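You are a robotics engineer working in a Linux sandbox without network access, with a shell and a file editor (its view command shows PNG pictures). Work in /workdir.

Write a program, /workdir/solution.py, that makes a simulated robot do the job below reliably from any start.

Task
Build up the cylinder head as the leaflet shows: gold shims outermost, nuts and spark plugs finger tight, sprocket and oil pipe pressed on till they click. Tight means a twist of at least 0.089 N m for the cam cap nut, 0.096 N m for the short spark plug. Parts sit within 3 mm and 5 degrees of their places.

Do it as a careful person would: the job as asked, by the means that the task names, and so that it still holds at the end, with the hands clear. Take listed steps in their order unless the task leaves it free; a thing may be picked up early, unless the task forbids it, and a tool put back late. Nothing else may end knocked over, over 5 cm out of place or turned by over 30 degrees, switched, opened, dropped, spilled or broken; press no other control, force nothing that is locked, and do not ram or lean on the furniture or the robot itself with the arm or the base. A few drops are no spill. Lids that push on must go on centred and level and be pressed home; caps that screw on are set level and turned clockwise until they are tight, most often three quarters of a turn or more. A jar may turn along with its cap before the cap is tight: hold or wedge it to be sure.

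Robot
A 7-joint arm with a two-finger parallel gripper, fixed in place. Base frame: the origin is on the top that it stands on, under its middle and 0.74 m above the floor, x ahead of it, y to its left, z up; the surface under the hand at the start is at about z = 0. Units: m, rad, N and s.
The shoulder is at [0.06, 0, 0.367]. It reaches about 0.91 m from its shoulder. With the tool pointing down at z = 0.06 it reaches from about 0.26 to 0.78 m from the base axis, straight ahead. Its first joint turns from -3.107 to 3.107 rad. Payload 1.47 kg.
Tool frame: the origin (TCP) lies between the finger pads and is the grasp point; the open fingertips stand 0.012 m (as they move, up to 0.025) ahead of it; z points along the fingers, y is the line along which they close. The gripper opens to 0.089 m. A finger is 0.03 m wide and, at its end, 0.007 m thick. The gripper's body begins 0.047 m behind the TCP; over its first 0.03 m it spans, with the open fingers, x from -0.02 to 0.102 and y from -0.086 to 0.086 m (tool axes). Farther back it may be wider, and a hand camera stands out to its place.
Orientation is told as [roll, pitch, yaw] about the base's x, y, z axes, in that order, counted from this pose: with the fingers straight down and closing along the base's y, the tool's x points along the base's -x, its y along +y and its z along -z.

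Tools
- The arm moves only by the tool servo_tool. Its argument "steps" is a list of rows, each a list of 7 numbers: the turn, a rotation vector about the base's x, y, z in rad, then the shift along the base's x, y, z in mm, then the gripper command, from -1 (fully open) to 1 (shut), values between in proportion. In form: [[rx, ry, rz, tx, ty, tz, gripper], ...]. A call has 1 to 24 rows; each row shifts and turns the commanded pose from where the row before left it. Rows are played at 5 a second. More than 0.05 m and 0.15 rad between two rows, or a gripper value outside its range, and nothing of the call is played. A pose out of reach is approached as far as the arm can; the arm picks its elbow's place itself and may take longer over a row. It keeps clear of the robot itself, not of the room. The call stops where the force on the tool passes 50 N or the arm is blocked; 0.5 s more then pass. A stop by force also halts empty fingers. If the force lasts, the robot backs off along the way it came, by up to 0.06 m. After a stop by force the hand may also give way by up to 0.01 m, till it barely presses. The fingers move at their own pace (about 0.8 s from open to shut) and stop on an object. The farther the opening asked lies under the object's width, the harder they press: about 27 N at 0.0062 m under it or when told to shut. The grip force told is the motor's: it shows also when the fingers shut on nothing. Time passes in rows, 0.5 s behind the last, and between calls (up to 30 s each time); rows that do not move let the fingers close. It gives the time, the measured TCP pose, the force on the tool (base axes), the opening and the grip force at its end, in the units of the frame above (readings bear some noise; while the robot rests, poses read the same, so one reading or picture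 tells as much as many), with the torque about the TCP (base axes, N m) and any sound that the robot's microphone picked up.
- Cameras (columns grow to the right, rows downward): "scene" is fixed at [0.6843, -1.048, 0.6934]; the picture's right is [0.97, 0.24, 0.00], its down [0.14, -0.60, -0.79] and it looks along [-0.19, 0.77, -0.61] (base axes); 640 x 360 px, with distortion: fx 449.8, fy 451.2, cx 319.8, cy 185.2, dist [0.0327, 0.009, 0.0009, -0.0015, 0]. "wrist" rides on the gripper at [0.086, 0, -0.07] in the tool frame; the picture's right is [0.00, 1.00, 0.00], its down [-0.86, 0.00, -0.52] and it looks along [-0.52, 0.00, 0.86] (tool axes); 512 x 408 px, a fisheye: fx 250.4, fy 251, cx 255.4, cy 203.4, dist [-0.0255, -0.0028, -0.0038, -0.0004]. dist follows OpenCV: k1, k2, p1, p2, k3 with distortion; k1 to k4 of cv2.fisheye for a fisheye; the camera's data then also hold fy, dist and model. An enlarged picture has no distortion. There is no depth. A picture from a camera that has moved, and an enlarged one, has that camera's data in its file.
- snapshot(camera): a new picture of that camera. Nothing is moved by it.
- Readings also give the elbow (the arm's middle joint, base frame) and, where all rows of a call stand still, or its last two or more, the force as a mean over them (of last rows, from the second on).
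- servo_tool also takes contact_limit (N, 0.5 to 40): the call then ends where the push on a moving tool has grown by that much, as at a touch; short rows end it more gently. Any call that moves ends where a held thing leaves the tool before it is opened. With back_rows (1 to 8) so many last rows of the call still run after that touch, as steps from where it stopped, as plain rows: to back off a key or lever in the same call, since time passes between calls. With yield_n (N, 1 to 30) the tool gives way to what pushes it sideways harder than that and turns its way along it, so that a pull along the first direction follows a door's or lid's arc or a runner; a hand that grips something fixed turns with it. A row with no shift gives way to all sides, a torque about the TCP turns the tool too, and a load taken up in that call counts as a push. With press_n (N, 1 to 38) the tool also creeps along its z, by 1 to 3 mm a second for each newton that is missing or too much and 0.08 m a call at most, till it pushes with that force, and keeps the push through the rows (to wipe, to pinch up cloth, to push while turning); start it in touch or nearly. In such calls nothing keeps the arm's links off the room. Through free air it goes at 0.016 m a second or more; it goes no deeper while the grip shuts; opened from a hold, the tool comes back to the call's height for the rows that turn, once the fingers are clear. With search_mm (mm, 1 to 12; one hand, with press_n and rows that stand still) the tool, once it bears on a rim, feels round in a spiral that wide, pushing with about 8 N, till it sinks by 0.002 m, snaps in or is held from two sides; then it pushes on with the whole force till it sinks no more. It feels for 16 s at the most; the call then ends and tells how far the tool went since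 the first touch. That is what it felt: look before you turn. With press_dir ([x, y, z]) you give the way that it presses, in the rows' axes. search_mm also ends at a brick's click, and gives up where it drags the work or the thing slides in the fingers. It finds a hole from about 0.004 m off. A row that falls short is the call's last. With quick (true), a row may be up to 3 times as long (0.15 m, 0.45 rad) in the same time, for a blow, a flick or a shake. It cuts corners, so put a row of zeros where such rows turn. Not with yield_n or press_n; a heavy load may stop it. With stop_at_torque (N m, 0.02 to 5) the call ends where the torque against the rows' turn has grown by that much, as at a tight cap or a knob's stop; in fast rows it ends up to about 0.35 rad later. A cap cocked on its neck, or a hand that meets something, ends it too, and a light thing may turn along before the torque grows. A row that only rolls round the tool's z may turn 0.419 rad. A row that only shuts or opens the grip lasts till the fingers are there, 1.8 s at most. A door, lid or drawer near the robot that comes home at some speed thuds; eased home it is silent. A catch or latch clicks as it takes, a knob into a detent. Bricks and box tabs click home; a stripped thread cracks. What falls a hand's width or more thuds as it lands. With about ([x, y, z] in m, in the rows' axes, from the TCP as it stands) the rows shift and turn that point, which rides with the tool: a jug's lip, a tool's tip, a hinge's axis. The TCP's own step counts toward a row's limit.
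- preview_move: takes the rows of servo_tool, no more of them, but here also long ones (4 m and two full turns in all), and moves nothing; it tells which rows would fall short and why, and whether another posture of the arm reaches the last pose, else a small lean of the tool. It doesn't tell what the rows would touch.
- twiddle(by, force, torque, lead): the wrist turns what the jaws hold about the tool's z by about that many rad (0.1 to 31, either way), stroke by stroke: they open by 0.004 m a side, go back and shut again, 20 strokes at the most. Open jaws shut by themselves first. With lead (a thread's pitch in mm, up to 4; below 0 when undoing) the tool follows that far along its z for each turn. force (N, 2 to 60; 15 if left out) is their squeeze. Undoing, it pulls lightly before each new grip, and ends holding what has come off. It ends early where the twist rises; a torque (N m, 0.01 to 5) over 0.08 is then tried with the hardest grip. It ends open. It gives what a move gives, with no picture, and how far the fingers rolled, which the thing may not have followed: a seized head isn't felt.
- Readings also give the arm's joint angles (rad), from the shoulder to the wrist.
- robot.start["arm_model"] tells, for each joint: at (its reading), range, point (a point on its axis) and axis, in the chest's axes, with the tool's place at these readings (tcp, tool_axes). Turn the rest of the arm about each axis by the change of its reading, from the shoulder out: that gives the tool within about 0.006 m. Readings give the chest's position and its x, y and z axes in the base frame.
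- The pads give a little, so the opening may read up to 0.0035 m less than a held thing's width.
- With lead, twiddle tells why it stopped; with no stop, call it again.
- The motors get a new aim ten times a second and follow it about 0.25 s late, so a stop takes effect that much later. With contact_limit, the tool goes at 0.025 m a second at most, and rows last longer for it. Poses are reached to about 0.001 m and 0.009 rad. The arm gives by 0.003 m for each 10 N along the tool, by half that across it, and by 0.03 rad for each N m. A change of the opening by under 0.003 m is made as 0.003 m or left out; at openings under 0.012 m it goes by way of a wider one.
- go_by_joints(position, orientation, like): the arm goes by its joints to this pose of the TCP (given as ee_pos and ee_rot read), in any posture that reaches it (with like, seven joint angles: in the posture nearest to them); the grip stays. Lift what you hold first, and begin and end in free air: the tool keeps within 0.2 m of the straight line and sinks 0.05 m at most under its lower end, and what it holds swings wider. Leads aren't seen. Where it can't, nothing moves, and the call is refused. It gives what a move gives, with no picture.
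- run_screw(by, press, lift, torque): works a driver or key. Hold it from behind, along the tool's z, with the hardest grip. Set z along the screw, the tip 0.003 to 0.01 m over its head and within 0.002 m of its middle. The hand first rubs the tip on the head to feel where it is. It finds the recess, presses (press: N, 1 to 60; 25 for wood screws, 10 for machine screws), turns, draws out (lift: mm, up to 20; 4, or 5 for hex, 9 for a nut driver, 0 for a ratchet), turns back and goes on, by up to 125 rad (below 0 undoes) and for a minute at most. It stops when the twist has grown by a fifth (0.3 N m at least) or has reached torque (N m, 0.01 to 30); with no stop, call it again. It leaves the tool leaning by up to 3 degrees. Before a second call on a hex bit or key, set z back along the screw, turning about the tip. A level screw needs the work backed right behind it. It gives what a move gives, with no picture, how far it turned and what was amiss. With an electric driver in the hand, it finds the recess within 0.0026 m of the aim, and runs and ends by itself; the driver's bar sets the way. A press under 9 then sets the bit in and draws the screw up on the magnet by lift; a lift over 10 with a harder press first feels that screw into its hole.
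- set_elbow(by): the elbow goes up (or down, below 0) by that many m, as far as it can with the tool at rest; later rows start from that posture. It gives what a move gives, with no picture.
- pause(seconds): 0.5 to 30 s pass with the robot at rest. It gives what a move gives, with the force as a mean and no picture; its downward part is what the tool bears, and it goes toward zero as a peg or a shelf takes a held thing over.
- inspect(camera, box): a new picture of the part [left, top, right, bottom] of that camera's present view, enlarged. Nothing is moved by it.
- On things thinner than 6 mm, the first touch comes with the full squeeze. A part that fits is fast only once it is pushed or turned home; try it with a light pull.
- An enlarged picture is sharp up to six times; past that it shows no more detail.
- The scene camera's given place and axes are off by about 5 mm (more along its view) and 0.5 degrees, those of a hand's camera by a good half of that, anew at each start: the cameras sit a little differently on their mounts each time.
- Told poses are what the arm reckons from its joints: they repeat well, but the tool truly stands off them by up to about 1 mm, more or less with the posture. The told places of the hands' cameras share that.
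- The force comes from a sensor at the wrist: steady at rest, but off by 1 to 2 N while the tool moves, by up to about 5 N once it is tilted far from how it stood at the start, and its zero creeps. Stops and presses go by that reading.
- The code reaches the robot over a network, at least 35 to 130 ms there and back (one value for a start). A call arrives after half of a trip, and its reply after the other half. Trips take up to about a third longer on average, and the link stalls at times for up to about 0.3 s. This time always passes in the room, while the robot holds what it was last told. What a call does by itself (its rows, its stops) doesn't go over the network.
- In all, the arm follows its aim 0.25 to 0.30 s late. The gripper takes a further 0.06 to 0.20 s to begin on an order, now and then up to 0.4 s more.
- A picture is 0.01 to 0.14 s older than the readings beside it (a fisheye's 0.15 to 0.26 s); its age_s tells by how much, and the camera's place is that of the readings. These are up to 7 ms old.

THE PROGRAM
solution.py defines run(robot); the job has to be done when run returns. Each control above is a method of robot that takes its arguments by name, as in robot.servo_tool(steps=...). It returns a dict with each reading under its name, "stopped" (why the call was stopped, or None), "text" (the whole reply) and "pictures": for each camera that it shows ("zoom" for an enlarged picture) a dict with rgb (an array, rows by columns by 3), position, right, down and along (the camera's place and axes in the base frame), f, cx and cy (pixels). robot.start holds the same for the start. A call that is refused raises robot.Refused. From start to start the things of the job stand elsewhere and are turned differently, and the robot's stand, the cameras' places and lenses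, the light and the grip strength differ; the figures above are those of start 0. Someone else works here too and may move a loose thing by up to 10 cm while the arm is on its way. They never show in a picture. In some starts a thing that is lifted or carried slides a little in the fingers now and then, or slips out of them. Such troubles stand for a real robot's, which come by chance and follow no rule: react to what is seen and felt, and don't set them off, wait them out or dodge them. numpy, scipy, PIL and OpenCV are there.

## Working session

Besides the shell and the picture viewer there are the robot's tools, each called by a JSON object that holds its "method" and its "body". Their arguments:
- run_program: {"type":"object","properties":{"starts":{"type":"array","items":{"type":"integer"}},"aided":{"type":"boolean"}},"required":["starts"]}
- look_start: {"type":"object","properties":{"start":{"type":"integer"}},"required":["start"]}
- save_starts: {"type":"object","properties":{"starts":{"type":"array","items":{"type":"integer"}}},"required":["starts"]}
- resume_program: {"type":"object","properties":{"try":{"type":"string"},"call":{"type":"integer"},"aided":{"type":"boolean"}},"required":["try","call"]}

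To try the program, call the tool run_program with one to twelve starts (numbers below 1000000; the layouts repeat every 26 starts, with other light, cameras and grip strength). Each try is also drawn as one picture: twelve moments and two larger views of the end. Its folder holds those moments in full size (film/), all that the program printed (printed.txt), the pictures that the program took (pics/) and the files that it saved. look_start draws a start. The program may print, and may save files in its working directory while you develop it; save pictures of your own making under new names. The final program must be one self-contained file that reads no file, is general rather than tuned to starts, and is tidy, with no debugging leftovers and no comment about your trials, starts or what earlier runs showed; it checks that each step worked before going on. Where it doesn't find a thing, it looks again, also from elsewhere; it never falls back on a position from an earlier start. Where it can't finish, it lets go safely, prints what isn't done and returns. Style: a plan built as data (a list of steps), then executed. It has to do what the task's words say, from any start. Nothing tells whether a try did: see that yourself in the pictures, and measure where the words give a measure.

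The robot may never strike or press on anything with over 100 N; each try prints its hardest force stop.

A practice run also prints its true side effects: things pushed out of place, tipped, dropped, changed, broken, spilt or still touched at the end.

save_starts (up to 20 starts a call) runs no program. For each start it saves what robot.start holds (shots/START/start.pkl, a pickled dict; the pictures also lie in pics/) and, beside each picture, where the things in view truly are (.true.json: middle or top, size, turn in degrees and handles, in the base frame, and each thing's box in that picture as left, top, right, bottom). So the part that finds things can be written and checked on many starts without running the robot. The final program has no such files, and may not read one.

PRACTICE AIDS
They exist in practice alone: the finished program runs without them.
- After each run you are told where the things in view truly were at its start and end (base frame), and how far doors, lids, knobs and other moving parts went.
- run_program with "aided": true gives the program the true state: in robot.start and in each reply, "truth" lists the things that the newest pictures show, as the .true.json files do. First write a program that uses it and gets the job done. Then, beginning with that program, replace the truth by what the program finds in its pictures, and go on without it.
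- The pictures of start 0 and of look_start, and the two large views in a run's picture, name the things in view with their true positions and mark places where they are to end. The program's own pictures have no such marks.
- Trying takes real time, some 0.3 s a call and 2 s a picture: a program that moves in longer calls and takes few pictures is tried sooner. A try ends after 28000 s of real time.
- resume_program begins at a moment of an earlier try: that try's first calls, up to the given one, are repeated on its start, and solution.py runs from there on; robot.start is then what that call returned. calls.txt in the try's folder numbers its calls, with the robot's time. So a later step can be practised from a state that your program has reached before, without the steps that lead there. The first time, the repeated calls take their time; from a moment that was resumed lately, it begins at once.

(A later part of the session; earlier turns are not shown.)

```bash
cd /workdir && cat src/30_vision.py src/40_hand.py
```

```text
# ---------------------------------------------------------------- pictures and fitting shapes to their edges

CHANCE = 0.4    # a match no better than this tells nothing


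class View:
    """One picture with its camera. A hand camera's known mounting error is taken out."""

    def __init__(self, picture, mounting=np.eye(4)):
        u, _, vt = np.linalg.svd(np.column_stack([picture[k] for k in ("right", "down", "along")]))
        self.told = pose(np.asarray(picture["position"]) * 1000, u @ vt)
        self.camera = self.told @ mounting
        self.fingers = []
        self.focal = np.array([picture["f"], picture.get("fy", picture["f"])])
        self.middle = np.array([picture["cx"], picture["cy"]])
        self.distortion = picture.get("dist")
        self.rgb = np.ascontiguousarray(picture["rgb"])
        self.size = np.array(self.rgb.shape[1::-1])
        tone = cv2.GaussianBlur(np.log(self.rgb.astype(np.float32) + 20), (0, 0), 0.8)
        self.slopes = [cv2.Sobel(tone, cv2.CV_32F, dx, 1 - dx, scale=1 / 8) for dx in (1, 0)]
        self.free = self.telling = np.ones(self.rgb.shape[:2], np.uint8)
        self.foreign = np.zeros(self.rgb.shape[:2], np.float32)
        self._maps = {}

    @property
    def eye(self):
        return self.camera[:3, 3]

    def project(self, points):
        local = (points - self.eye) @ self.camera[:3, :3]
        xy = local[..., :2] / np.maximum(local[..., 2:], 1.0)
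        if self.distortion is not None:
            r2 = (xy ** 2).sum(-1, keepdims=True).clip(0, 2)
            xy = xy * (1 + self.distortion[0] * r2 + self.distortion[1] * r2 ** 2)
        return xy * self.focal + self.middle

    def shows(self, pixels, border=2):
        return ((pixels >= border) & (pixels <= self.size - 1 - border)).all(-1)

    def scale_at(self, point):
        """Pixels per mm."""
        return self.focal[0] / max((point - self.eye) @ self.camera[:3, 2], 1.0)

    def ray(self, pixel):
        return self.camera[:3, :3] @ np.append((pixel - self.middle) / self.focal, 1)

    def sample(self, image, pixels):
        pixels = pixels.astype(np.float32)
        return cv2.remap(image, pixels[..., 0], pixels[..., 1], cv2.INTER_LINEAR)

    def contrast(self, pixels, normals):
        """The colour step across the given normals, less the step along them."""
        gx, gy = (self.sample(slope, pixels) for slope in self.slopes)
        nx, ny = normals[:, None, :1], normals[:, None, 1:]
        return np.linalg.norm(gx * nx + gy * ny, axis=-1) - 1.5 * np.linalg.norm(gx * ny - gy * nx, axis=-1)

    @cached_property
    def edges(self):
        """For each of 12 directions, how surely an edge runs through each pixel."""
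        gx, gy = self.slopes
        xx, xy, yy = ((a * b).sum(-1) for a, b in ((gx, gx), (gx, gy), (gy, gy)))
        maps = []
        for a in np.arange(12) * PI / 12:
            c, s = np.float32(np.cos(a)), np.float32(np.sin(a))
            across = np.sqrt(np.abs(c * c * xx + 2 * c * s * xy + s * s * yy))
            along = np.sqrt(np.abs(xx + yy - across ** 2))
            maps.append(edge_certainty(across - 1.5 * along - 0.5 * cv2.blur(across, (9, 9))))
        return (255 * np.array(maps)).astype(np.uint8)

    def mask(self, bodies, rim=0):
        """1 where the bodies show, and for `rim` pixels around them."""
        mask = np.zeros(self.rgb.shape[:2], np.uint8)
        for shape, T in bodies:
            for hull in shape.hulls:
                points = apply(T, hull.points)
                ahead = (points - self.eye) @ self.camera[:3, 2] - 20
                if ahead.min() < 0 < ahead.max():
                    i, j = np.nonzero(np.outer(ahead > 0, ahead < 0))
                    points = np.vstack([points[ahead > 0], points[i] + (points[j] - points[i]) * (ahead[i] / (ahead[i] - ahead[j]))[:, None]])
                if ahead.max() > 0:
                    cv2.fillConvexPoly(mask, cv2.convexHull(self.project(points).astype(np.int32)), 1)
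        return widened(mask, rim)

    def explain(self, bodies, head):
        """Sets the known bodies aside, and marks what has not the colour of the board or the mat (above 0)."""
        self._maps = {}
        scale = self.focal[0] / np.linalg.norm(self.eye * EZ / self.camera[2, 2])
        self.free = 1 - self.mask([*bodies, *self.fingers], round(1.5 * scale))
        rgb = cv2.GaussianBlur(self.rgb, (0, 0), max(1.0, 0.4 * scale)).astype(np.float32)
        tone = np.log(rgb + 8)
        hue, readable = tone[..., ::2] - tone[..., 1:2], (self.free > 0) & (rgb.max(-1) < 245)
        plate, board, table = (self.mask([(shape, head)]) for shape in (NAME_PLATE, BOARD, MAT))
        away, seam = np.full(board.shape, np.inf, np.float32), plate.copy()
        for area in (plate, board & (1 - plate), table & (1 - board)):
            seam |= widened(area, round(2 * scale)) & widened(1 - area, round(3 * scale))
            if (readable & (area > 0)).sum() > 200 * scale ** 2:
                off = np.linalg.norm(hue - np.median(hue[readable & (area > 0)], axis=0), axis=-1)
                away = np.where(widened(area, round(2 * scale)), np.minimum(away, off), away)
        self.foreign = np.clip((away - 0.11) / 0.1, np.float32(0.5) * widened(plate, round(2 * scale)) - 0.5, 0.5) * (readable & np.isfinite(away))
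        near_thing = widened(cv2.blur(self.foreign, (5, 5)), round(2 * scale)) > 0.2
        self.telling = self.free * ((widened(table, round(2 * scale)) > seam) | near_thing)

    def explain_head(self, bodies, head):
        """The same for things that lie on the head: of it and its parts only the edges and labels are set aside."""
        self.explain(bodies, head)
        scale = self.scale_at(apply(head, HEAD.centre))
        built = [(HEAD, head)] + [(shape, T) for shape, T in bodies if is_on_head(apply(T, shape.centre), head)]
        known = self.mask([(LABELS, head), *self.fingers], round(scale))
        for shape, T in built:
            _, pixels, normals = outline(shape, T, self, [body for body in built if body[1] is not T])
            along = normals[:, ::-1] * (0.5, -0.5) * shape.spacing * scale
            cv2.polylines(known, np.stack([pixels - along, pixels + along], 1).round().astype(np.int32), False, 1, round(1.6 * scale))
        self.telling = self.telling | (self.mask(built, round(1.5 * scale)) > known)
        self.free = self.free | (self.mask(built[:1], round(1.5 * scale)) > self.mask(built[1:], round(scale)))

    def evidence_maps(self, step, border):
        """Evidence in percent for (above 0) and against an edge of each direction, and a thing: shrunk by `step`, with a border."""
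        if step not in self._maps or self._maps[step][0] < border:
            maps = [(widened(sure * self.telling, (step + 1) // 2) / np.float32(255) - CHANCE) * self.telling for sure in self.edges]
            maps = [cv2.GaussianBlur(np.float32(100 * m[::step, ::step]), (3, 3), 0.6).round() for m in [*maps, self.foreign]]
            self._maps[step] = border, np.pad(np.int16(maps), ((0, 0), (border, border + 1), (border, border + 1)))
        widest, maps = self._maps[step]
        return maps[:, widest - border:border - widest or None, widest - border:border - widest or None]


def is_on_head(point, head, margin=35):
    """Whether the point lies over the head, or within the margin of it."""
    u, v, z = apply(inv(head), point)
    return z > LOW_DECK + 1 and abs(u) < 100 + margin and -87 - margin < v < 48 + margin


def widened(image, pixels):
    return cv2.dilate(image, np.ones((2 * pixels + 1,) * 2))


def edge_certainty(contrast):
    return np.clip((contrast - 0.006) / 0.03, 0, 1)


def outline(shape, T, view, screens=()):
    """The shape's edge points that the view shows: their indices, pixels and normals in the picture."""
    index = shape.edges_seen_from(apply(inv(T), view.eye))
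    points = apply(T, shape.points[index])
    pixels = view.project(points)
    keep = view.shows(pixels)
    for screen, S in [*screens, *view.fingers]:
        keep[keep] = ~screen.hides(apply(inv(S), points[keep]), apply(inv(S), view.eye))
    index, points, pixels = index[keep], points[keep], pixels[keep]
    along = unit(view.project(points + 0.1 * shape.tangents[index] @ T[:3, :3].T) - pixels)
    return index, pixels, along[:, ::-1] * (1, -1)


def edge_profiles(view, pixels, normals, reach):
    offsets = np.arange(-int(2 * reach) - 6, int(2 * reach) + 7) / 2
    contrast = view.contrast(pixels[:, None] + offsets[None, :, None] * normals[:, None], normals)
    crisp = contrast[:, 6:-6] - 0.5 * np.minimum(contrast[:, :-12], contrast[:, 12:]).clip(0)
    return offsets[6:-6], contrast[:, 5:-5], crisp


def nearest_edges(view, pixels, normals, reach):
    """For each point, how far along its normal the likeliest edge lies, and how sure that edge is."""
    offsets, contrast, crisp = edge_profiles(view, pixels, normals, reach)
    before, here, after = contrast[:, :-2], contrast[:, 1:-1], contrast[:, 2:]
    sure = edge_certainty(crisp) * ((here >= before) & (here > after))
    liking = sure * np.abs(here) ** 0.3 * np.exp(-(offsets / reach) ** 2)
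    at = np.arange(len(pixels)), liking.argmax(1)
    bend = np.minimum(before[at] - 2 * here[at] + after[at], -1e-6)
    return offsets[at[1]] + 0.25 * np.clip((before[at] - after[at]) / bend, -1, 1), sure[at]


@dataclass
class Fit:
    pose: np.ndarray
    match: float = 0.0      # the share of the expected edges that are there
    evidence: float = 0.0   # from edges and colour, in mm of edge
    length: float = 0.0     # of the edges that should show, mm

    def is_in_sight(self, shape):
        return self.length > 2.5 * shape.radius


def judge(shape, T, views, screens=(), tolerance=0.45):
    found = length = evidence = 0.0
    for view in views:
        index, pixels, normals = outline(shape, T, view, screens)
        if len(index):
            scale = view.scale_at(apply(T, shape.centre))
            slack = max(1.2, tolerance * scale)
            offset, sure = nearest_edges(view, pixels, normals, 1.5 * slack)
            sure = sure * np.exp(-(offset / slack) ** 4)
            found += sure @ shape.lengths[index]
            length += shape.lengths[index].sum()
            evidence += (sure - CHANCE) * view.sample(view.telling, pixels[None])[0] @ shape.lengths[index]
            if view.foreign.any():
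                around = view.mask([(shape, T)], round(4 * scale)) > view.mask([(shape, T)], round(2 * scale))
                spill = view.foreign[around].clip(0).sum() / (around.sum() + 1)
                evidence += (view.sample(view.foreign, view.project(apply(T, shape.core))[None]).mean() - 4 * spill) * shape.girth
    return Fit(T, found / max(length, 1e-6), evidence / (len(views) + 0.5), length)


def refine(shape, T, views, reaches=(3, 2, 1.2, 0.8), slack=(9, 9, 9, 0.3, 0.3, 0.3), axes=np.eye(3),
           screens=(), prior=None):
    """Pulls pose T onto the pictures' edges. `reaches` are the search widths in mm, round by round;
    `slack` is how far the pose may be off `prior` along and about `axes`."""
    prior = T if prior is None else prior
    stiffness = np.kron(np.eye(2), axes.T) / np.array(slack)[:, None]
    for reach in reaches:
        pairs = []
        for view in views:
            index, pixels, normals = outline(shape, T, view, screens)
            if len(index) > 5:
                scale = view.scale_at(apply(T, shape.centre))
                width = max(2.0, reach * scale)
                offset, sure = nearest_edges(view, pixels, normals, width)
                pairs.append((view, shape.points[index], pixels + offset[:, None] * normals, normals, sure, width))
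        for _ in range(4):
            centre = apply(T, shape.centre)
            rows, errors = [stiffness], [stiffness @ np.r_[apply(prior, shape.centre) - centre, rotvec_between(T, prior)]]
            for view, local, target, normals, sure, width in pairs:
                points = apply(T, local)
                pixels = view.project(points)
                error = ((target - pixels) * normals).sum(1)
                slope = np.column_stack([((view.project(points + e) - pixels) * normals).sum(1) for e in 0.01 * np.eye(3)]) * 100
                weight = np.sqrt(sure / (1 + (3 * error / width) ** 2)) / width
                rows.append(np.column_stack([slope, np.cross(points - centre, slope)]) * weight[:, None])
                errors.append(error * weight)
            step = np.linalg.lstsq(np.vstack(rows), np.concatenate(errors), rcond=None)[0]
            T = pose(step[:3]) @ turned_about(T, centre, step[3:])
    return judge(shape, T, views, screens, min(0.45, 0.6 * reaches[-1]))


def match_map(shape, T, views, moves, grain):
    """For each of the moves, the evidence (mm of edge) that the shape lies there."""
    centre = apply(T, shape.centre)
    score, seen = np.zeros(moves.shape[:2]), 0.5
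    for view in views:
        index = shape.edges_seen_from(apply(inv(T), view.eye))
        length, index = shape.lengths[index].sum(), index[::1 + len(index) // (20 + 2 * int(shape.radius))]
        points, step = apply(T, shape.points[index]), max(1, round(grain * view.scale_at(centre)))
        pixels, offsets = view.project(points), (view.project(centre + moves) - view.project(centre)) / step
        along = view.project(points + 0.1 * shape.tangents[index] @ T[:3, :3].T) - pixels
        bins = np.round(np.arctan2(along[:, 1], along[:, 0]) / PI * 12 + 6).astype(int) % 12
        n = 8 * int(np.abs(offsets).max() / 8 + 1)
        maps = view.evidence_maps(step, 2 * n)
        for pixels, layers, weight in ((pixels, bins, length), (view.project(apply(T, shape.core)), -1, shape.girth)):
            rows = np.column_stack([np.round(pixels / step) + n, np.zeros(len(pixels)) + layers]).astype(int)
            total = np.zeros((2 * n + 1, 2 * n + 1), np.int16)
            for x, y, k in rows[((rows[:, :2] >= 0) & (rows[:, :2] < np.array(maps.shape[:0:-1]) - 2 * n)).all(1)].tolist():
                total += maps[k, y:y + 2 * n + 1, x:x + 2 * n + 1]
            score += view.sample(np.float32(total), offsets + n) * weight / len(rows) / 100
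        seen += view.shows(view.project(centre + moves))
    return score / seen


def slide(shape, T, views, reach, grain=1.0):
    """The best place for the shape when it slides level by up to `reach` mm: its evidence and the pose."""
    moves = grid((-reach, reach + 0.1), (-reach, reach + 0.1), 0, grain)
    score = match_map(shape, T, views, moves, grain)
    return score.max(), pose(moves.reshape(-1, 3)[score.argmax()]) @ T

# ---------------------------------------------------------------- the arm and its hand

FULL_OPENING = 88.8
TOOL_AT_ZERO = pose(rotation=np.diag([-1.0, 1, -1]))
CAMERA = pose((86.3, 0, -69.4), np.column_stack([(0, 1, 0), (-0.8553, 0, -0.5182), (-0.5182, 0, 0.8553)]))
BEST_SIGHT = 0.25      # the angle to the tool's z at which the camera's view is freest of the fingers
NEAREST_WRIST = 205.0  # to the first joint's axis
FULL_STRETCH = 0.995
LEVER = 300.0          # the shift that counts as much as a turn of one rad


class Setback(Exception):
    """A try did not work, and another may."""


class DeadEnd(Exception):
    """No further try is of use."""


def downward(heading, tilt=0.0):
    """Fingers down, the camera's side toward `heading` and lifted by `tilt`."""
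    return rot_z(heading) @ rot_y(-tilt) @ rot_x(PI)


def pose_error(T, goal):
    return np.r_[goal[:3, 3] - T[:3, 3], LEVER * rotvec_between(T, goal)]


def finger_reach(opening):
    return float(np.interp(opening, (35, 50, 70, FULL_OPENING), (25, 23.2, 19, 12.6)))


def grip_command(opening):
    return float(np.clip(1 - 2 * opening / FULL_OPENING, -1, 1))


def hand_boxes(narrow, wide):
    """Boxes (low corner, high corner) around the hand while its opening lies between the two."""
    tip, back, a, b = finger_reach(narrow), finger_reach(wide) - 43, narrow / 2, wide / 2
    fingers = [((-15, a, back), (15, b + 7, tip)), ((-11, a, back), (11, b + 12.5, tip - 6)),
               ((-14, a, -50), (14, b + 22, tip - 41)), ((-14, a, -90), (14, min(b + 45, 78), tip - 50))]
    mirrored = [((lo[0], -hi[1], lo[2]), (hi[0], -lo[1], hi[2])) for lo, hi in fingers]
    body = [((-22, -54, -62), (22, 54, -47)), ((-30, -54, -85), (30, 54, -60)), ((-38, -54, -150), (38, 54, -80)),
            ((66, -22, -108), (106, 22, -52)), ((30, -10, -125), (80, 10, -78)), ((-62, -25, -125), (-30, 25, -70)),
            ((-45, -45, -295), (45, 45, -150))]
    return np.array(fingers + mirrored + body, float)


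@lru_cache
def fingers_shape(opening):
    boxes = hand_boxes(opening, opening)[:10] + [[-0.7], [0.7]]
    return Shape([box(*b.T) for b in boxes], spacing=50)


class Kinematics:
    def __init__(self, start):
        model = start["arm_model"]
        chest = pose(np.array(start["chest position"]) * 1000, np.array(start["chest axes"]).T)
        self.zero, self.limits = np.array(model["at"]), np.array(model["range"])
        self.points = apply(chest, np.array(model["point"]) * 1000)
        self.axes = unit(np.array(model["axis"]) @ chest[:3, :3].T)
        self.tool = chest @ pose(np.array(model["tcp"]) * 1000, np.array(model["tool_axes"]).T)
        self.shoulder = self.points[1]
        upper, fore = np.linalg.norm(self.points[[3, 4]] - self.points[[1, 3]], axis=1)
        self.span = upper + fore

    def forward(self, joints):
        """The tool's pose, a point on each joint's axis, and how the tool moves with each joint."""
        turns = Rotation.from_rotvec(self.axes * (joints - self.zero)[:, None]).as_matrix()
        frames = [np.eye(4)]
        for point, R in zip(self.points, turns):
            frames.append(frames[-1] @ pose(point - R @ point, R))
        tool, frames = frames[-1] @ self.tool, np.array(frames[:-1])
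        points = np.einsum("kij,kj->ki", frames[:, :3, :3], self.points) + frames[:, :3, 3]
        axes = np.einsum("kij,kj->ki", frames[:, :3, :3], self.axes)
        return tool, points, np.vstack([np.cross(axes, tool[:3, 3] - points).T, LEVER * axes.T])

    def slack(self, joints):
        return np.minimum(joints - self.limits[:, 0], self.limits[:, 1] - joints)

    def swivel(self, joints):
        """How far the elbow has swung aside from the top."""
        _, shoulder, _, elbow, wrist, *_ = self.forward(joints)[1]
        a, b = (unit(np.cross(wrist - shoulder, v)) for v in (elbow - shoulder, EZ))
        return np.arccos(np.clip(a @ b, -1, 1))

    def servoed(self, joints, T):
        """The joints after the tool has gone on to a pose near by: they move as little as they can."""
        for _ in range(3):
            tool, _, J = self.forward(joints)
            joints = joints + J.T @ np.linalg.solve(J @ J.T + 25 * np.eye(6), pose_error(tool, T))
        return joints

    def raised(self, joints):
        """The joints after the elbow has gone up with the tool at rest."""
        T = self.forward(joints)[0]
        for _ in range(40):
            idle = 0.12 * np.linalg.svd(self.forward(joints)[2])[2][-1]
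            lower, higher = (self.forward(joints + s * idle)[1][3, 2] for s in (-1, 1))
            if abs(higher - lower) < 3 or self.slack(joints).min() < 0:
                break
            joints = self.servoed(joints + np.sign(higher - lower) * idle, T)
        return joints

    def outward(self, point):
        return heading_of(point - self.shoulder)

    def wrist_offset(self, T):
        return (apply(T, (0, 0, -200)) - self.shoulder)[:2]

    def kept_out(self, T, nearest):
        offset = self.wrist_offset(T)
        return shift(*(unit(offset) * max(0, nearest - np.linalg.norm(offset)))) @ T

    def roll_between(self, A, B, last_joint):
        """The turn about the tool's z from A to B, the way round that the last joint, at its present angle, allows."""
        roll = shortest_roll(A, B)
        a, b = (self.nearest_joints(T)[0] for T in (A, B))
        wanted = b[6] - last_joint - wrap(a[6] - last_joint) - wrap(b[0] - a[0])
        return wanted + wrap(roll - wanted)

    def stretch(self, T):
        """Roughly how far the wrist is from the shoulder, as a share of the arm's length."""
        z = T[..., :3, 2]
        flange = T[..., :3, 3] - 247 * z - self.shoulder
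        across = flange - (flange * z).sum(-1, keepdims=True) * z
        return np.linalg.norm(flange - 76 * unit(across), axis=-1) / self.span

    def nearest_joints(self, T):
        """Joint angles with the elbow up, and by how much they miss the pose."""
        q = np.array([heading_of(self.wrist_offset(T)), 0.3, 0, 1.7, 0, 1.0, 0])
        q[6] = shortest_roll(self.forward(q)[0], T)
        for _ in range(40):
            tool, _, J = self.forward(q)
            error = np.r_[pose_error(tool, T), -10 * q[2], -3 * q[4]]
            J = np.vstack([J, 10 * np.eye(7)[2], 3 * np.eye(7)[4]])
            step = np.linalg.solve(J.T @ J + 60 * np.eye(7), J.T @ error)
            q += step * min(1, 0.5 / max(np.abs(step).max(), 1e-9))
            if np.abs(step).max() < 3e-3:
                break
        q[6] = wrap(q[6])
        return q, np.linalg.norm(error[:6])

    def solve(self, T):
        """Joint angles with room to spare in every joint, or None."""
        if self.stretch(T) > FULL_STRETCH or np.linalg.norm(self.wrist_offset(T)) < NEAREST_WRIST:
            return None
        q, miss = self.nearest_joints(T)
        return q if miss < 2 and (self.slack(q) > (0.1, 0.1, 0.1, 0.06, 0.1, 0.1, 0.06)).all() else None


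class Hand:
    """Moves the tool and keeps the newest readings. `aim` is the pose last commanded."""

    def __init__(self, robot):
        self.robot = robot
        self.arm = Kinematics(robot.start)
        self.lens = robot.start["pictures"]["wrist"]
        self.mounting = np.eye(4)
        self.command = -1.0
        self.heard_click = False
        self.read(robot.start)
        self.aim = self.tool

    def read(self, reply):
        self.tool = pose(np.array(reply["ee_pos"]) * 1000, Rotation.from_euler("xyz", reply["ee_rot"]).as_matrix()) @ TOOL_AT_ZERO
        self.joints = np.array(reply["joint angles"])
        self.opening = reply["opening"] * 1000
        self.force = np.array(reply["contact_force"])
        self.text = reply["text"]
        self.heard_click |= bool(re.search("heard:.*(snap|click)", self.text))
        self.stopped = bool(reply["stopped"]) or "out of reach" in self.text
        if "held thing left the tool" in self.text:
            self.aim = self.tool
            raise Setback("it slipped out of the fingers")

    def follow(self, path, rests=0, **options):
        """Plays one row for each pose. Tells whether the last one was reached without a stop."""
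        path = [T for A, B in zip([self.aim] + path, path) for T in between(A, B, 49.5, stride=0.149)]
        path += (path[-1:] or [self.aim]) * rests
        for start in range(0, len(path), 24):
            rows = []
            for T in path[start:start + 24]:
                rows.append([*map(float, rotvec_between(self.aim, T)), *map(float, T[:3, 3] - self.aim[:3, 3]), self.command])
                self.aim = T
            self.read(self.robot.servo_tool(steps=rows, **options))
            if self.stopped:
                self.aim = self.tool
                return False
        return True

    def line(self, goal, pace=45.0, rests=0, **options):
        return self.follow(between(self.aim, goal, pace), rests, **options)

    def settle(self, goal):
        """In free air: makes up for what the commanded pose has drifted from the measured one."""
        if distance(self.tool, self.aim) > 1.5 or np.linalg.norm(rotvec_between(self.tool, self.aim)) > 0.012:
            self.aim = self.tool
            self.line(goal, rests=1)

    def by_joints(self, joints):
        """Tells whether the arm found a way there."""
        goal = self.arm.forward(joints)[0]
        angles = Rotation.from_matrix((goal @ inv(TOOL_AT_ZERO))[:3, :3]).as_euler("xyz")
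        try:
            self.read(self.robot.go_by_joints(position=(goal[:3, 3] / 1000).tolist(), orientation=angles.tolist(), like=joints.tolist()))
        except self.robot.Refused:
            return False
        self.aim = self.tool
        return True

    def raise_elbow(self):
        self.read(self.robot.set_elbow(by=0.3))
        self.aim = self.tool

    def advance(self, goal, pace, force):
        """Goes to the goal unless something holds the tool up; a mere brush doesn't end the move."""
        for _ in range(4):
            before = self.tool
            if self.line(goal, pace, contact_limit=force) or distance(self.tool, before) < 1 or distance(self.tool, goal) < 1:
                break

    def ease(self, free_force):
        """Gives way until the force is as it was in free air."""
        for _ in range(3):
            push = self.force - free_force
            if np.linalg.norm(push) > 3:
                self.line(pose(push / 3.3) @ self.aim, 5, rests=1)

    def set_opening(self, opening):
        self.command = grip_command(opening)
        self.follow([], rests=1)

    def twiddle(self, angle, torque, lead):
        """Tells how far the fingers rolled, and whether the twist ended it. The jaws are left open."""
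        self.read(self.robot.twiddle(by=angle, force=15, torque=torque, lead=lead))
        self.aim, self.command = self.tool, grip_command(self.opening)
        rolled = re.search(r"fingers rolled: (-?[\d.]+)", self.text)
        return float(rolled[1]) if rolled else 0.0, "rose to the torque" in self.text

    def picture(self, point, radius):
        """An enlarged picture of the ball of that radius around the point."""
        local = apply(inv(self.tool @ CAMERA @ self.mounting), point)
        angle = np.arctan2(np.linalg.norm(local[:2]), local[2])
        bent = angle * (1 + sum(k * angle ** (2 * i + 2) for i, k in enumerate(self.lens["dist"])))
        middle = unit(local[:2]) * bent * self.lens["f"] + (self.lens["cx"], self.lens["cy"])
        half = max(36.0, self.lens["f"] * np.arctan(radius / np.linalg.norm(local)))
        size = np.array(self.lens["rgb"].shape[1::-1])
        middle = np.clip(middle, 20, size - 20)
        corners = np.clip([middle - half, middle + half], 0, size).round().ravel()
        reply = self.robot.inspect(camera="wrist", box=[int(c) for c in corners])
        view = View(reply["pictures"]["zoom"], self.mounting)
        view.tool = view.told @ inv(CAMERA)
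        view.fingers = [(fingers_shape(round(self.opening)), view.tool)]
        return view


def shortest_roll(A, B):
    swung = turn(align(A[:3, 2], B[:3, 2])) @ A
    return heading_of(swung[:3, :3].T @ B[:3, 0])


def between(A, B, pace=45.0, roll=None, parts=1, stride=0.14):
    """Poses from A to B, `parts` to a row: the tool's z swings straight over while the tool rolls about it."""
    swing, way = align(A[:3, 2], B[:3, 2]), B[:3, 3] - A[:3, 3]
    roll = shortest_roll(A, B) if roll is None else roll
    n = parts * (int(max(np.linalg.norm(way) / pace, np.hypot(roll, np.linalg.norm(swing)) / stride)) + 1)
    return [pose(A[:3, 3] + way * s, (turn(swing * s) @ A @ rot_z(roll * s))[:3, :3]) for s in np.arange(1, n + 1) / n]
```

```bash
cd /workdir && cat src/45_find.py src/47_parts.py src/50_bench.py
```

```text
# ---------------------------------------------------------------- finding things

def top_view(view, points):
    pixels = view.project(points)
    return view.sample(view.rgb, pixels), view.shows(pixels)


def mat_green(view):
    """By how much the mat's green exceeds its red, in this camera's colours."""
    return np.percentile(np.diff(np.log(cv2.blur(view.rgb, (5, 5))[..., :2] + 6.0)), 92)


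def board_guesses(view):
    """Likely head frames, the best first: the board has green mat along all four sides and blue shims at one end."""
    cell = 6.0
    area = grid((-1250, 1250), (-1250, 1250), BOARD_TOP, cell)
    rgb, seen = top_view(view, area)
    r, g, b = np.moveaxis(np.log(rgb.astype(np.float32) + 6), -1, 0)
    greenest = mat_green(view)
    mat = seen * np.clip((g - r - greenest + 0.12) / 0.08, 0, 1).astype(np.float32)
    wood = seen * np.clip((r - g + greenest - 0.14) / 0.08, 0, 1).astype(np.float32)
    blue = seen * np.clip((b - r - 0.3) / 0.3, 0, 1).astype(np.float32)
    middle = (np.array(mat.shape) - 1) / 2
    (x0, x1), (y0, y1) = BOARD_X, BOARD_Y
    sides = [((x, x + 330), (y + s * 8, y + s * 36), (x, x + 330), (y - s * 8, y - s * 36)) for x in (x0, 10) for y, s in ((y0, -1), (y1, 1))]
    sides += [((x + s * 8, x + s * 36), BOARD_Y, (x - s * 8, x - s * 36), BOARD_Y) for x, s in ((x0, -1), (x1, 1))]
    guesses = []
    for degrees in range(0, 360, 2):
        warp = cv2.getRotationMatrix2D(tuple(middle), degrees, 1)
        mats, woods, blues = (cv2.warpAffine(layer, warp, layer.shape) for layer in (mat, wood, blue))

        def mean(layer, x, y):
            size = tuple(max(1, round(abs(span[1] - span[0]) / cell)) for span in (x, y))
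            return np.roll(cv2.blur(layer, size), (-round(np.mean(y) / cell), -round(np.mean(x) / cell)), (0, 1))

        score = sum(mean(mats, xo, yo) * (mean(woods, xi, yi) - mean(mats, xi, yi)) for xo, yo, xi, yi in sides)
        score += np.minimum(12 * mean(blues, (POSTS[1] - 20, POSTS[3] + 20), (-46, -6)), 1) - mean(woods, (-90, 90), (-75, 35))
        row, column = np.unravel_index(score.argmax(), score.shape)
        place = area[0, 0, :2] + cell * np.array([column, row])
        guesses.append((score.max(), rot_z(np.radians(degrees)) @ shift(*place)))
    scores = np.array([score for score, _ in guesses])
    peaks = [k for k in np.argsort(-scores) if scores[k] >= np.roll(scores, 8 - k)[:17].max()]
    return [guesses[k][1] for k in peaks[:3]]


def find_head(view, guess):
    """The head frame near the guess, from one picture."""
    fits = [slide(HEAD, guess @ rot_z(a), [view], 45, grain=1.5) for a in np.radians(np.arange(-6, 6.1, 1.5))]
    return refine(HEAD, max(fits, key=lambda fit: fit[0])[1], [view], (4, 3, 2, 1.2), slack=(9, 9, 2, 0.005, 0.005, 0.1))


def calibrate(views, head):
    """The camera's mounting error and the head frame that together fit all the views best."""
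    def poses(x):
        return pose(x[:3]) @ turn(x[3:6]), head @ pose(x[6:9]) @ rot_z(x[9])

    def errors(x):
        mounting, T = poses(x)
        found = [x / (2.5, 2.5, 2.5, 0.006, 0.006, 0.006, 20, 20, 0.5, 0.1)]
        for view, points, target, normals, weight in pairs:
            view.camera = view.told @ mounting
            found.append(((view.project(apply(T, points)) - target) * normals).sum(1) * weight)
        return np.concatenate(found)

    head = levelled(head)
    pairs = []
    for view in views:
        fit = find_head(view, head) if view.shows(view.project(apply(head, HEAD.centre)), 60) else Fit(head)
        if fit.match > 0.5:
            index, pixels, normals = outline(HEAD, fit.pose, view)
            offset, sure = nearest_edges(view, pixels, normals, 2.5)
            weight = np.sqrt(sure / sure.sum()) * 10 / view.scale_at(head[:3, 3])
            pairs.append((view, HEAD.points[index], pixels + offset[:, None] * normals, normals, weight))
    mounting, head = poses(least_squares(errors, np.zeros(10), x_scale=[1] * 3 + [0.01] * 3 + [1] * 3 + [0.01]).x)
    for view in views:
        view.camera = view.told @ mounting
    return mounting, shift(z=-head[2, 3]) @ head


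def find_leaflet(views, head):
    """The leaflet's pose: behind the board, pale on the inside of its outline and with green mat on the outside."""
    along, up = np.linspace(-200, 200, 21), np.linspace(10, 200, 11)
    rim = [np.vstack([np.column_stack([along, 0 * along + d, 0 * along])] + [np.column_stack([0 * up + s * (210 - d), up, 0 * up]) for s in (-1, 1)])
           for d in (4, 12, 30, -5, -12)]
    rim, inside = apply(LEAFLET_LEAN, np.array(rim)), np.array([1, 1, 1, -1.5, -1.5])[:, None]
    layers = []
    for view in views:
        r, g, b = np.moveaxis(np.log(view.rgb.astype(np.float32) + 6), -1, 0)
        mat = np.clip((g - r - mat_green(view) + 0.11) / 0.06, 0, 1)
        pale = np.clip((b - np.median(b[mat > 0.9]) - 0.2) / 0.2, 0, 1) * (r - b < np.median((r - b)[mat > 0.9]) + 0.4)
        layers.append((view, (pale * (1 - mat) - mat).astype(np.float32)))

    def best_of(us, vs, headings):
        best = (-np.inf, None)
        for heading, places in itertools.product(headings, np.array_split(box(us, vs, (0, BOARD_TOP)), 8)):
            points = apply(head, places[:, None, None] + apply(rot_z(heading), rim))
            total = 0
            for view, layer in layers:
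                pixels = view.project(points).reshape(len(places), -1, 2)
                value = (view.sample(layer, pixels) * view.shows(pixels)).reshape(points.shape[:3]) * inside
                total = total + np.minimum(value[:, :3].sum(1), value[:, 3:].sum(1)).clip(-1).sum(1)
            if total.max() > best[0]:
                best = total.max(), (*places[total.argmax()], heading)
        return best[1]

    u, v, z, heading = best_of(np.arange(-400, 400, 12), np.arange(150, 400, 8), np.radians(np.arange(-30, 31, 3)))
    u, v, z, heading = best_of(u + np.arange(-15, 16, 3), v + np.arange(-10, 11, 2), heading + np.radians(np.arange(-3, 3.1, 0.5)))
    return refine(LEAFLET, head @ shift(u, v, z) @ rot_z(heading), views, (25, 16, 10, 6), (20, 20, 9, 0.03, 0.03, 0.05)).pose

def ground(points):
    """The height of the table or the board under points of the head frame."""
    return BOARD_TOP * ((np.abs(points[..., 0]) < BOARD_X[1]) & (points[..., 1] > BOARD_Y[0]) & (points[..., 1] < BOARD_Y[1]))


def resting(shape, attitude):
    """The pose in that attitude with the weight over the origin and the lowest point on z = 0."""
    return shift(*-apply(attitude, shape.balance)[:2], -apply(attitude, shape.corners)[:, 2].min()) @ attitude


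def showing(views, point, border=0):
    return [view for view in views if view.shows(view.project(point), border)]


def tinted(kind, views, points, anywhere=False):
    """How much of the kind's colour shows around the points, from 0 to 1, in the view that shows most."""
    shares = [np.zeros(points.shape[:2])]
    for view in views if kind.tint else ():
        colour = np.clip((np.log(view.rgb + np.float32(12)) @ np.float32(kind.tint) - 0.85) / 0.3, 0, 1)
        blur = 4 * view.scale_at(points.mean((0, 1)))
        shares.append(view.sample(cv2.GaussianBlur(colour * (view.free | anywhere), (0, 0), blur), view.project(points)))
    return np.max(shares, axis=0)


def sweep(kind, views, head, x, y):
    """Places in the ranges (head frame) where a part of that kind may lie, the likeliest first."""
    grain, tile, found = 2.0, 100, []
    poses = [resting(kind.shape, rot_z(a) @ attitude) for attitude, angles in kind.rests + kind.perches for a in angles]
    for u, v in itertools.product(np.arange(*x, tile), np.arange(*y, tile)):
        places = grid((u - 4, u + tile + 4), (v - 4, v + tile + 4), 0, grain)
        places[..., 2] = ground(places)
        middle = np.array([u + tile / 2, v + tile / 2, 8])
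        near = showing(views, apply(head, middle), -60)
        moves = (places - middle) @ head[:3, :3].T
        score = np.max([match_map(kind.shape, head @ pose(middle) @ T, near, moves, grain) for T in poses], axis=0)
        score += 100 * tinted(kind, near, apply(head, places + (0, 0, 6)))
        peaks = (score >= cv2.dilate(score, np.ones((9, 9)))) & (score > 15)
        found += zip(score[peaks], apply(head, places[peaks]))
    places = np.array([place for _, place in sorted(found, key=lambda f: -f[0])])
    return [p for k, p in enumerate(places) if (np.linalg.norm(places[:k, :2] - p[:2], axis=1) > 0.5 * kind.shape.radius + 4).all()]


def nearness(points, bodies):
    """A lower bound of each point's distance from the bodies, below 0 inside."""
    return np.min([shape.distance(apply(inv(T), points)) for shape, T in bodies], axis=0)


def settled(kind, T, head):
    """How a part that is let go at that pose comes to lie."""
    up = T[:3, :3] @ kind.ups[np.argmax(kind.ups @ T[2, :3])]
    weight = apply(T, kind.shape.balance)
    return shift(*weight[:2], ground(apply(inv(head), weight))) @ resting(kind.shape, turn(align(up, EZ)) @ pose(rotation=T[:3, :3]))


def is_stable(kind, T, head, bodies):
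    """Whether a part at that pose lies flat, or else is kept from doing so by the board's edge or another thing."""
    return ((kind.ups @ T[2, :3]).max() > 0.9994 or np.ptp(ground(apply(inv(head) @ T, kind.shape.skin))) > 0
            or nearness(apply(settled(kind, T, head), kind.shape.skin), bodies).min() < -0.5)


def identify(kind, place, views, head, screens, reach=8, tries=4):
    """The likeliest ways in which a part of that kind lies near the place."""
    shape, local = kind.shape, apply(inv(head), place)
    views = showing(views, place, -10)
    guesses = []
    for height in np.unique(ground(local + box((-1, 1), (-1, 1), (0,)) * shape.radius)):
        for k, (attitude, angles) in enumerate(kind.rests + kind.perches + kind.props):
            slid = [slide(shape, shift(*place[:2], height) @ resting(shape, rot_z(a) @ attitude), views, reach, 1.5) for a in angles]
            scores = np.array([score for score, _ in slid])
            peaks = np.flatnonzero(scores >= np.maximum(np.roll(scores, 1), np.roll(scores, -1)))
            guesses += [(*slid[peak], k >= len(kind.rests + kind.perches)) for peak in peaks]
    guesses.sort(key=lambda g: -g[0] * (0.9 if g[2] else 1))
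    return [refine(shape, T, views, slack=(9, 9, 3, 0.1, 0.1, 0.3) if is_propped else (9, 9, 0.15, 0.003, 0.003, 0.3), screens=screens)
            for _, T, is_propped in guesses[:tries]]


def find_parts(wanted, views, head, bodies, x, y, convinces):
    """Looks for so many parts of each kind in the ranges (head frame) and gives the likeliest: (kind, fit)."""
    for view in views:
        view.explain(bodies, head)
    fits = [(kind, max(identify(kind, place, views, head, bodies), key=lambda fit: fit.evidence))
            for kind, count in wanted.items() for place in sweep(kind, views, head, x, y)[:count + 4]]
    found = []
    for kind, fit in sorted(fits, key=lambda f: -f[1].evidence / np.sqrt(f[0].shape.girth)):
        shape, others = kind.shape, bodies + [(k.shape, f.pose) for k, f in found]
        missing = wanted[kind] > sum(k is kind for k, _ in found)
        if missing and convinces(kind, fit) and (nearness(apply(fit.pose, shape.core), others + [(BOARD, head)]) < 0).mean() < 0.25:
            if found and nearness(apply(fit.pose, shape.skin), others[len(bodies):]).min() < 15:  # its looks may be a neighbour's
                near = showing(views, apply(fit.pose, shape.centre), -10)
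                for view in near:
                    view.explain(others, head)
                fit = judge(shape, fit.pose, near, others)
            found += [(kind, fit)] * bool(convinces(kind, fit))
    return found


@lru_cache
def attitudes_of(kind):
    """The attitudes in which the part rests, and enough others to come near to any in which it may lean."""
    if kind.lobed:  # the camshaft is too long to turn far as it falls
        return [rot_z(a) @ rot_y(b) @ ALONG_X @ pose(-kind.shape.centre) for a, b in itertools.product(np.arange(-7, 8) / 25, repeat=2)]
    ends = [np.eye(4)] + [kind.twin] * (kind.twin is not None)
    alike = Rotation.from_matrix([(end @ S)[:3, :3] for end in ends for S in kind.symmetries])
    found = [Rotation.from_matrix((rot_z(a) @ attitude)[:3, :3]) for attitude, angles in kind.rests for a in angles]
    pool = Rotation.random(20000, random_state=0)
    pool = pool[(pool.as_matrix()[:, 2] @ np.vstack([kind.ups, EZ]).T).max(1) > 0.7].as_quat()
    for attitude in found:
        pool = pool[np.abs(pool @ (attitude * alike).as_quat().T).max(1) < np.cos(0.13)]
        if attitude is found[-1] and len(pool):
            found.append(Rotation.from_quat(pool[0]))
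    return [pose(rotation=attitude.as_matrix()) @ pose(-kind.shape.centre) for attitude in found]


def cells_of(kind):
    """The middles of the cells in which a part that fell is looked for: over the head, and for the camshaft as far as its holder."""
    return box((20,), (-20, 56, 132), (44, 80, 116)) if kind.lobed else box((-85, -25, 35, 95), (-55, 20), (80, 116))


def find_on_head(kind, views, head, bodies):
    """The likeliest way in which a part of that kind lies on the head, whichever way up."""
    shape, grain, guesses = kind.shape, np.clip(kind.shape.radius / 12, 2, 4), []
    cell = box(*(np.arange(-half, half, grain) for half in (30, 38, 18))) @ head[:3, :3].T
    for view in views:
        view.explain_head(bodies, head)
    for middle in apply(head, cells_of(kind)):
        gaps = nearness(middle + cell, bodies)
        moves = cell[None, (gaps > -3) & (gaps < shape.radius + 2)]
        if moves.size:
            colour, best = 60 * tinted(kind, views, middle + moves), []
            for T in pose(rotation=head[:3, :3]) @ attitudes_of(kind):
                score = (match_map(shape, pose(middle) @ T, views, moves, grain) + colour)[0]
                best.append((score.max(), pose(middle + moves[0, score.argmax()]) @ T))
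            guesses += sorted(best, key=lambda guess: -guess[0])[:8]
    fits = [refine(shape, T, views, (2 * grain, 3, 2, 1.2, 0.8), screens=bodies) for _, T in sorted(guesses, key=lambda guess: -guess[0])[:40]]

    def is_borne(fit):
        core = apply(fit.pose, shape.core)
        sunk = (nearness(core, bodies) < 0) & (nearness(core, [(HOLES, head)]) > 0)
        return sunk.mean() < 0.2 and nearness(apply(fit.pose, shape.skin), bodies).min() < 4

    return max(filter(is_borne, fits), key=lambda fit: fit.evidence, default=Fit(head))


def edge_support(shape, T, views, screens, reaches=(1.2, 0.8)):
    """How well the edges alone bear out the pose, when each picture may shift it a little."""
    fits = [refine(shape, T, [view], reaches, (1, 1, 1, 0.02, 0.02, 0.02), screens=screens) for view in views]
    found, length = sum(fit.match * fit.length for fit in fits), sum(fit.length for fit in fits)
    return Fit(T, found / max(length, 1e-6), (found - CHANCE * length) / 1.5, length)


def right_way_round(kind, T, views, screens):
    """By how much the pictures speak for the pose rather than for its twin."""
    this, other = (edge_support(kind.shape, guess, views, screens, (1.2, 0.8, 0.4)) for guess in (T, T @ kind.twin))
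    return this.evidence - other.evidence


def tint_of(kind, T, views):
    return tinted(kind, views, apply(T, kind.shape.centre)[None, None], anywhere=True).item()


# ---------------------------------------------------------------- the bench: what stands where, and free ways

HAND_MARGINS = np.array([0, 0.3, 1, 2] * 2 + [2, 2, 2, 4, 2, 4, 6])
ARM_RADII = np.array([100, 95, 88, 80, 76, 76, 76, 68])     # from the elbow to the wrist, and at the flange
UNIT_CUBE = box((0, 1), (0, 1), (0, 1)) > 0
ARM_BASE = Shape([rod(100, 330, 68, 12) + (60, 0, 0), box((-140, 142), (-135, 220), (0, 102))], spacing=10)


@dataclass(eq=False)
class Part:
    kind: Kind
    pose: np.ndarray
    fitted: bool = False    # on the head
    looks: int = 0          # how often it was examined where it now lies
    troubles: int = 0       # tries with it that came to nothing, and times set down
    screwed: float = 0.0    # how far it has been turned along its thread, mm

    @property
    def centre(self):
        return apply(self.pose, self.kind.shape.centre)


def corners_of(boxes):
    return np.where(UNIT_CUBE, boxes[:, 1:], boxes[:, :1]).reshape(-1, 3)


def touches(boxes, points, margins):
    points = points[(np.abs(points - (boxes.max((0, 1)) + boxes.min((0, 1))) / 2) < np.ptp(boxes, axis=(0, 1)) / 2 + 20).all(1)]
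    x, y, z = points.T.copy()
    for (lo, hi), m in zip(boxes, margins):
        if ((z < hi[2] + m) & (z > lo[2] - m) & (x < hi[0] + m) & (x > lo[0] - m) & (y < hi[1] + m) & (y > lo[1] - m)).any():
            return True
    return False


class Bench:
    """The kit as last seen, and the hand's ways through it."""

    def __init__(self, hand):
        self.hand, self.arm = hand, hand.arm
        self.head = np.eye(4)
        self.leaflet = None
        self.parts = []
        self.held, self.in_hand = None, None

    def move_head(self, head):
        for part in self.parts:
            if ground(apply(inv(self.head), part.centre)):
                part.pose = head @ inv(self.head) @ part.pose
        self.head = head

    def bodies(self, without=()):
        found = [(HEAD, self.head), (FIXTURES, self.head), (ARM_BASE, np.eye(4))] + [(LEAFLET, self.leaflet)] * (self.leaflet is not None)
        return found + [(part.kind.shape, part.pose) for part in self.parts if part is not self.held and part not in without]

    def obstacles(self, without=()):
        return np.vstack([apply(T, shape.skin) for shape, T in self.bodies(without) + [(PEGS, self.head)]]
                         + [apply(self.head, BOARD.points[BOARD.points[:, 2] > 14])])

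    def height_over_ground(self, points):
        return np.minimum(BOARD.distance(apply(inv(self.head), points)), points[:, 2])

    def is_clear(self, tool, boxes, cloud, margin, headroom):
        """Whether the boxes that ride on the tool keep a margin from the cloud, and headroom over board and table."""
        margins = np.append(HAND_MARGINS, 0)[:len(boxes)]
        if (self.height_over_ground(apply(tool, corners_of(boxes))) < np.repeat(margins + headroom, 8).clip(0)).any():
            return False
        return not touches(boxes, apply(inv(tool), cloud), (margins + margin).clip(0))

    def arm_room(self, joints, cloud):
        """The gap between the arm and the things on the bench, up to 50 mm."""
        points = self.arm.forward(joints)[1]
        links = np.vstack([np.linspace(points[3], points[4], 7), points[6]])
        high = cloud[(cloud[:, 2] > (links[:, 2] - ARM_RADII).min() - 50) & (np.hypot(cloud[:, 0] - 60, cloud[:, 1]) > 80)]
        return min((cdist(high, links) - ARM_RADII).min(initial=50), (links[:, 2] - ARM_RADII).min() - 10)

    def posture(self, tool, cloud):
        """Joint angles for the pose with the elbow up and the arm clear of the room, or None."""
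        joints = self.arm.solve(tool)
        return joints if joints is not None and self.arm_room(joints, cloud) > 0 else None

    def hand_volume(self, opening=None):
        boxes = hand_boxes(*sorted((self.hand.opening, self.hand.opening if opening is None else opening)))
        if self.held:
            corners = apply(self.in_hand, self.held.kind.shape.corners)
            boxes = np.vstack([boxes, [(corners.min(0), corners.max(0))]])
        return boxes

    def ways(self, goal):
        """Paths to the goal on which the hand is clear, the lowest first: a pose for each row."""
        start, cloud, boxes = self.hand.aim, self.obstacles(), self.hand_volume()
        likelier = self.arm.roll_between(start, goal, self.hand.joints[6])
        nearest = min(NEAREST_WRIST, *(np.linalg.norm(self.arm.wrist_offset(T)) for T in (start, goal)))
        floors = np.arange(min(start[2, 3], goal[2, 3]), 450, 20)
        for by_upright, roll, floor in itertools.product((False, True), (likelier, likelier - np.copysign(2 * PI, likelier)), floors):
            up, over = (shift(z=max(0, floor - T[2, 3])) @ T for T in (start, goal))
            across = between(up, over, 45, roll, parts=2)
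            if by_upright:
                a, b = (turned_about(T, T[:3, 3], align(T[:3, 2], -EZ)) for T in (up, over))
                across = between(up, a, parts=2) + between(a, b, 45, roll + wrap(shortest_roll(a, b) - roll), 2) + between(b, over, parts=2)
            across = [self.arm.kept_out(T, nearest) for T in across]
            if all(self.is_clear(T, boxes, cloud, 8, 34) for T in [up] + across[::-1]):
                rise = between(start, up) + [up] if floor > start[2, 3] else []
                yield rise + across[1::2] + ([over] + between(over, goal) if floor > goal[2, 3] else [])

    def legs(self, path, heeds_limits):
        """The path, split where the elbow has to be raised; None if the arm can't follow it clear of the room."""
        arm, joints, cloud, legs = self.arm, self.hand.joints, self.obstacles(), [[]]
        least_room, least_slack = min(0, self.arm_room(joints, cloud)) - 5, min(0.05, arm.slack(joints).min()) - 0.02
        for T in path:
            onward = arm.servoed(joints, T)
            is_tight = self.arm_room(onward, cloud) < 50 or arm.slack(onward).min() < 0.1
            if arm.swivel(onward) > (0.35 if is_tight else 0.8) and np.abs((raised := arm.raised(joints)) - joints).max() > 0.2:
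                onward = arm.servoed(raised, T)
                legs.append([])
            is_reached = np.linalg.norm(pose_error(arm.forward(onward)[0], T)) < 3
            if not is_reached or self.arm_room(onward, cloud) < least_room or heeds_limits and arm.slack(onward).min() < least_slack:
                return None
            legs[-1].append(T)
            joints = onward
        return legs

    def route(self, goal, heeds_limits=True):
        return next(filter(None, (self.legs(path, heeds_limits) for path in self.ways(goal))), None)

    def play(self, legs):
        if not legs:
            raise Setback("no free way")
        for k, leg in enumerate(legs):
            if k:
                self.hand.raise_elbow()
            if leg and not self.hand.follow(leg, rests=leg is legs[-1]):
                raise Setback("stopped on the way")

    def is_wound_up(self):
        """Whether joints have turned against each other. A wrist that has flipped over is borne with while the hand is full."""
        _, _, upper_arm, _, forearm, wrist, _ = self.hand.joints
        return abs(upper_arm) > 1.6 or abs(forearm) > (1.6 if wrist < 0 and not self.held else 2.4)

    def unwind(self):
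        """Brings the arm back to its plain posture, high above the bench. Tells whether it got there."""
        hand, arm, cloud, boxes = self.hand, self.arm, self.obstacles(), self.hand_volume()
        outward = arm.outward(hand.aim[:3, 3])
        side = wrap(heading_of(hand.aim[:, 1]) + PI / 2 - outward).clip(-2.5, 2.5)
        above = shift(*arm.shoulder[:2]) @ rot_z(outward) @ shift(450, 0, 345) @ downward(side)
        plain = arm.solve(above)
        for T in next(self.ways(above), []):
            hand.follow([T])
            if all(self.arm_room(q, cloud) > 10 and self.is_clear(arm.forward(q)[0], boxes, cloud, 40, 120)
                   for q in np.linspace(hand.joints, plain, 16)):
                break
        for joints in np.linspace(hand.joints, plain, 2 + int(np.abs(plain - hand.joints)[:6].max() / 1.1))[1:-1]:
            hand.by_joints(joints)
        return hand.by_joints(plain)

    def make_opening(self, opening):
        """Sets the fingers, as far above their present place as they need room for it."""
        hand, cloud, boxes = self.hand, self.obstacles(), self.hand_volume(opening)
        lift = next((z for z in range(0, 300, 20) if self.is_clear(shift(z=z) @ hand.aim, boxes, cloud, 8, 34)), 0)
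        if lift:
            self.play([between(hand.aim, shift(z=lift) @ hand.aim)])
        if abs(opening - hand.opening) < 3.5:   # the fingers make no small changes
            hand.set_opening(opening + 7)
        hand.set_opening(opening)

    def travel(self, goal, opening=None):
        hand = self.hand
        if opening is not None and abs(opening - hand.opening) > 0.7:
            self.make_opening(opening)
        if self.is_wound_up() or not (legs := self.route(goal)):
            legs = self.route(goal, heeds_limits=self.unwind())
        self.play(legs)
        hand.settle(goal)

    def viewpoint(self, point, away, side=0.0, slant=0.0):
        """A tool pose whose camera sees the point. `side` turns the camera's side away from outward,
        `slant` turns its sight from straight down toward that side; both give way where the arm needs it."""
        cloud, boxes = self.obstacles(), self.hand_volume()
        choices = itertools.product((0, 0.5, -0.5, 1, -1), (0, 0.3, -0.3, 0.6, -0.6), (1, 1.3))
        for turned, leant, farther in sorted(choices, key=lambda c: abs(c[0]) + 1.2 * abs(c[1]) + 2 * c[2]):
            T = downward(self.arm.outward(point) + side + turned, BEST_SIGHT + slant + leant)
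            T = pose(point - apply(T @ pose(CAMERA[:3, 3]) @ rot_y(-BEST_SIGHT), (0, 0, away * farther))) @ T
            if self.is_clear(T, boxes, cloud, 25, 40) and self.posture(T, cloud) is not None:
                return T
        raise Setback("no place to look from")

    def look(self, point, radius, away, side=0.0, slant=0.0):
        self.travel(self.viewpoint(point, away, side, slant))
        return self.hand.picture(point, radius)
```

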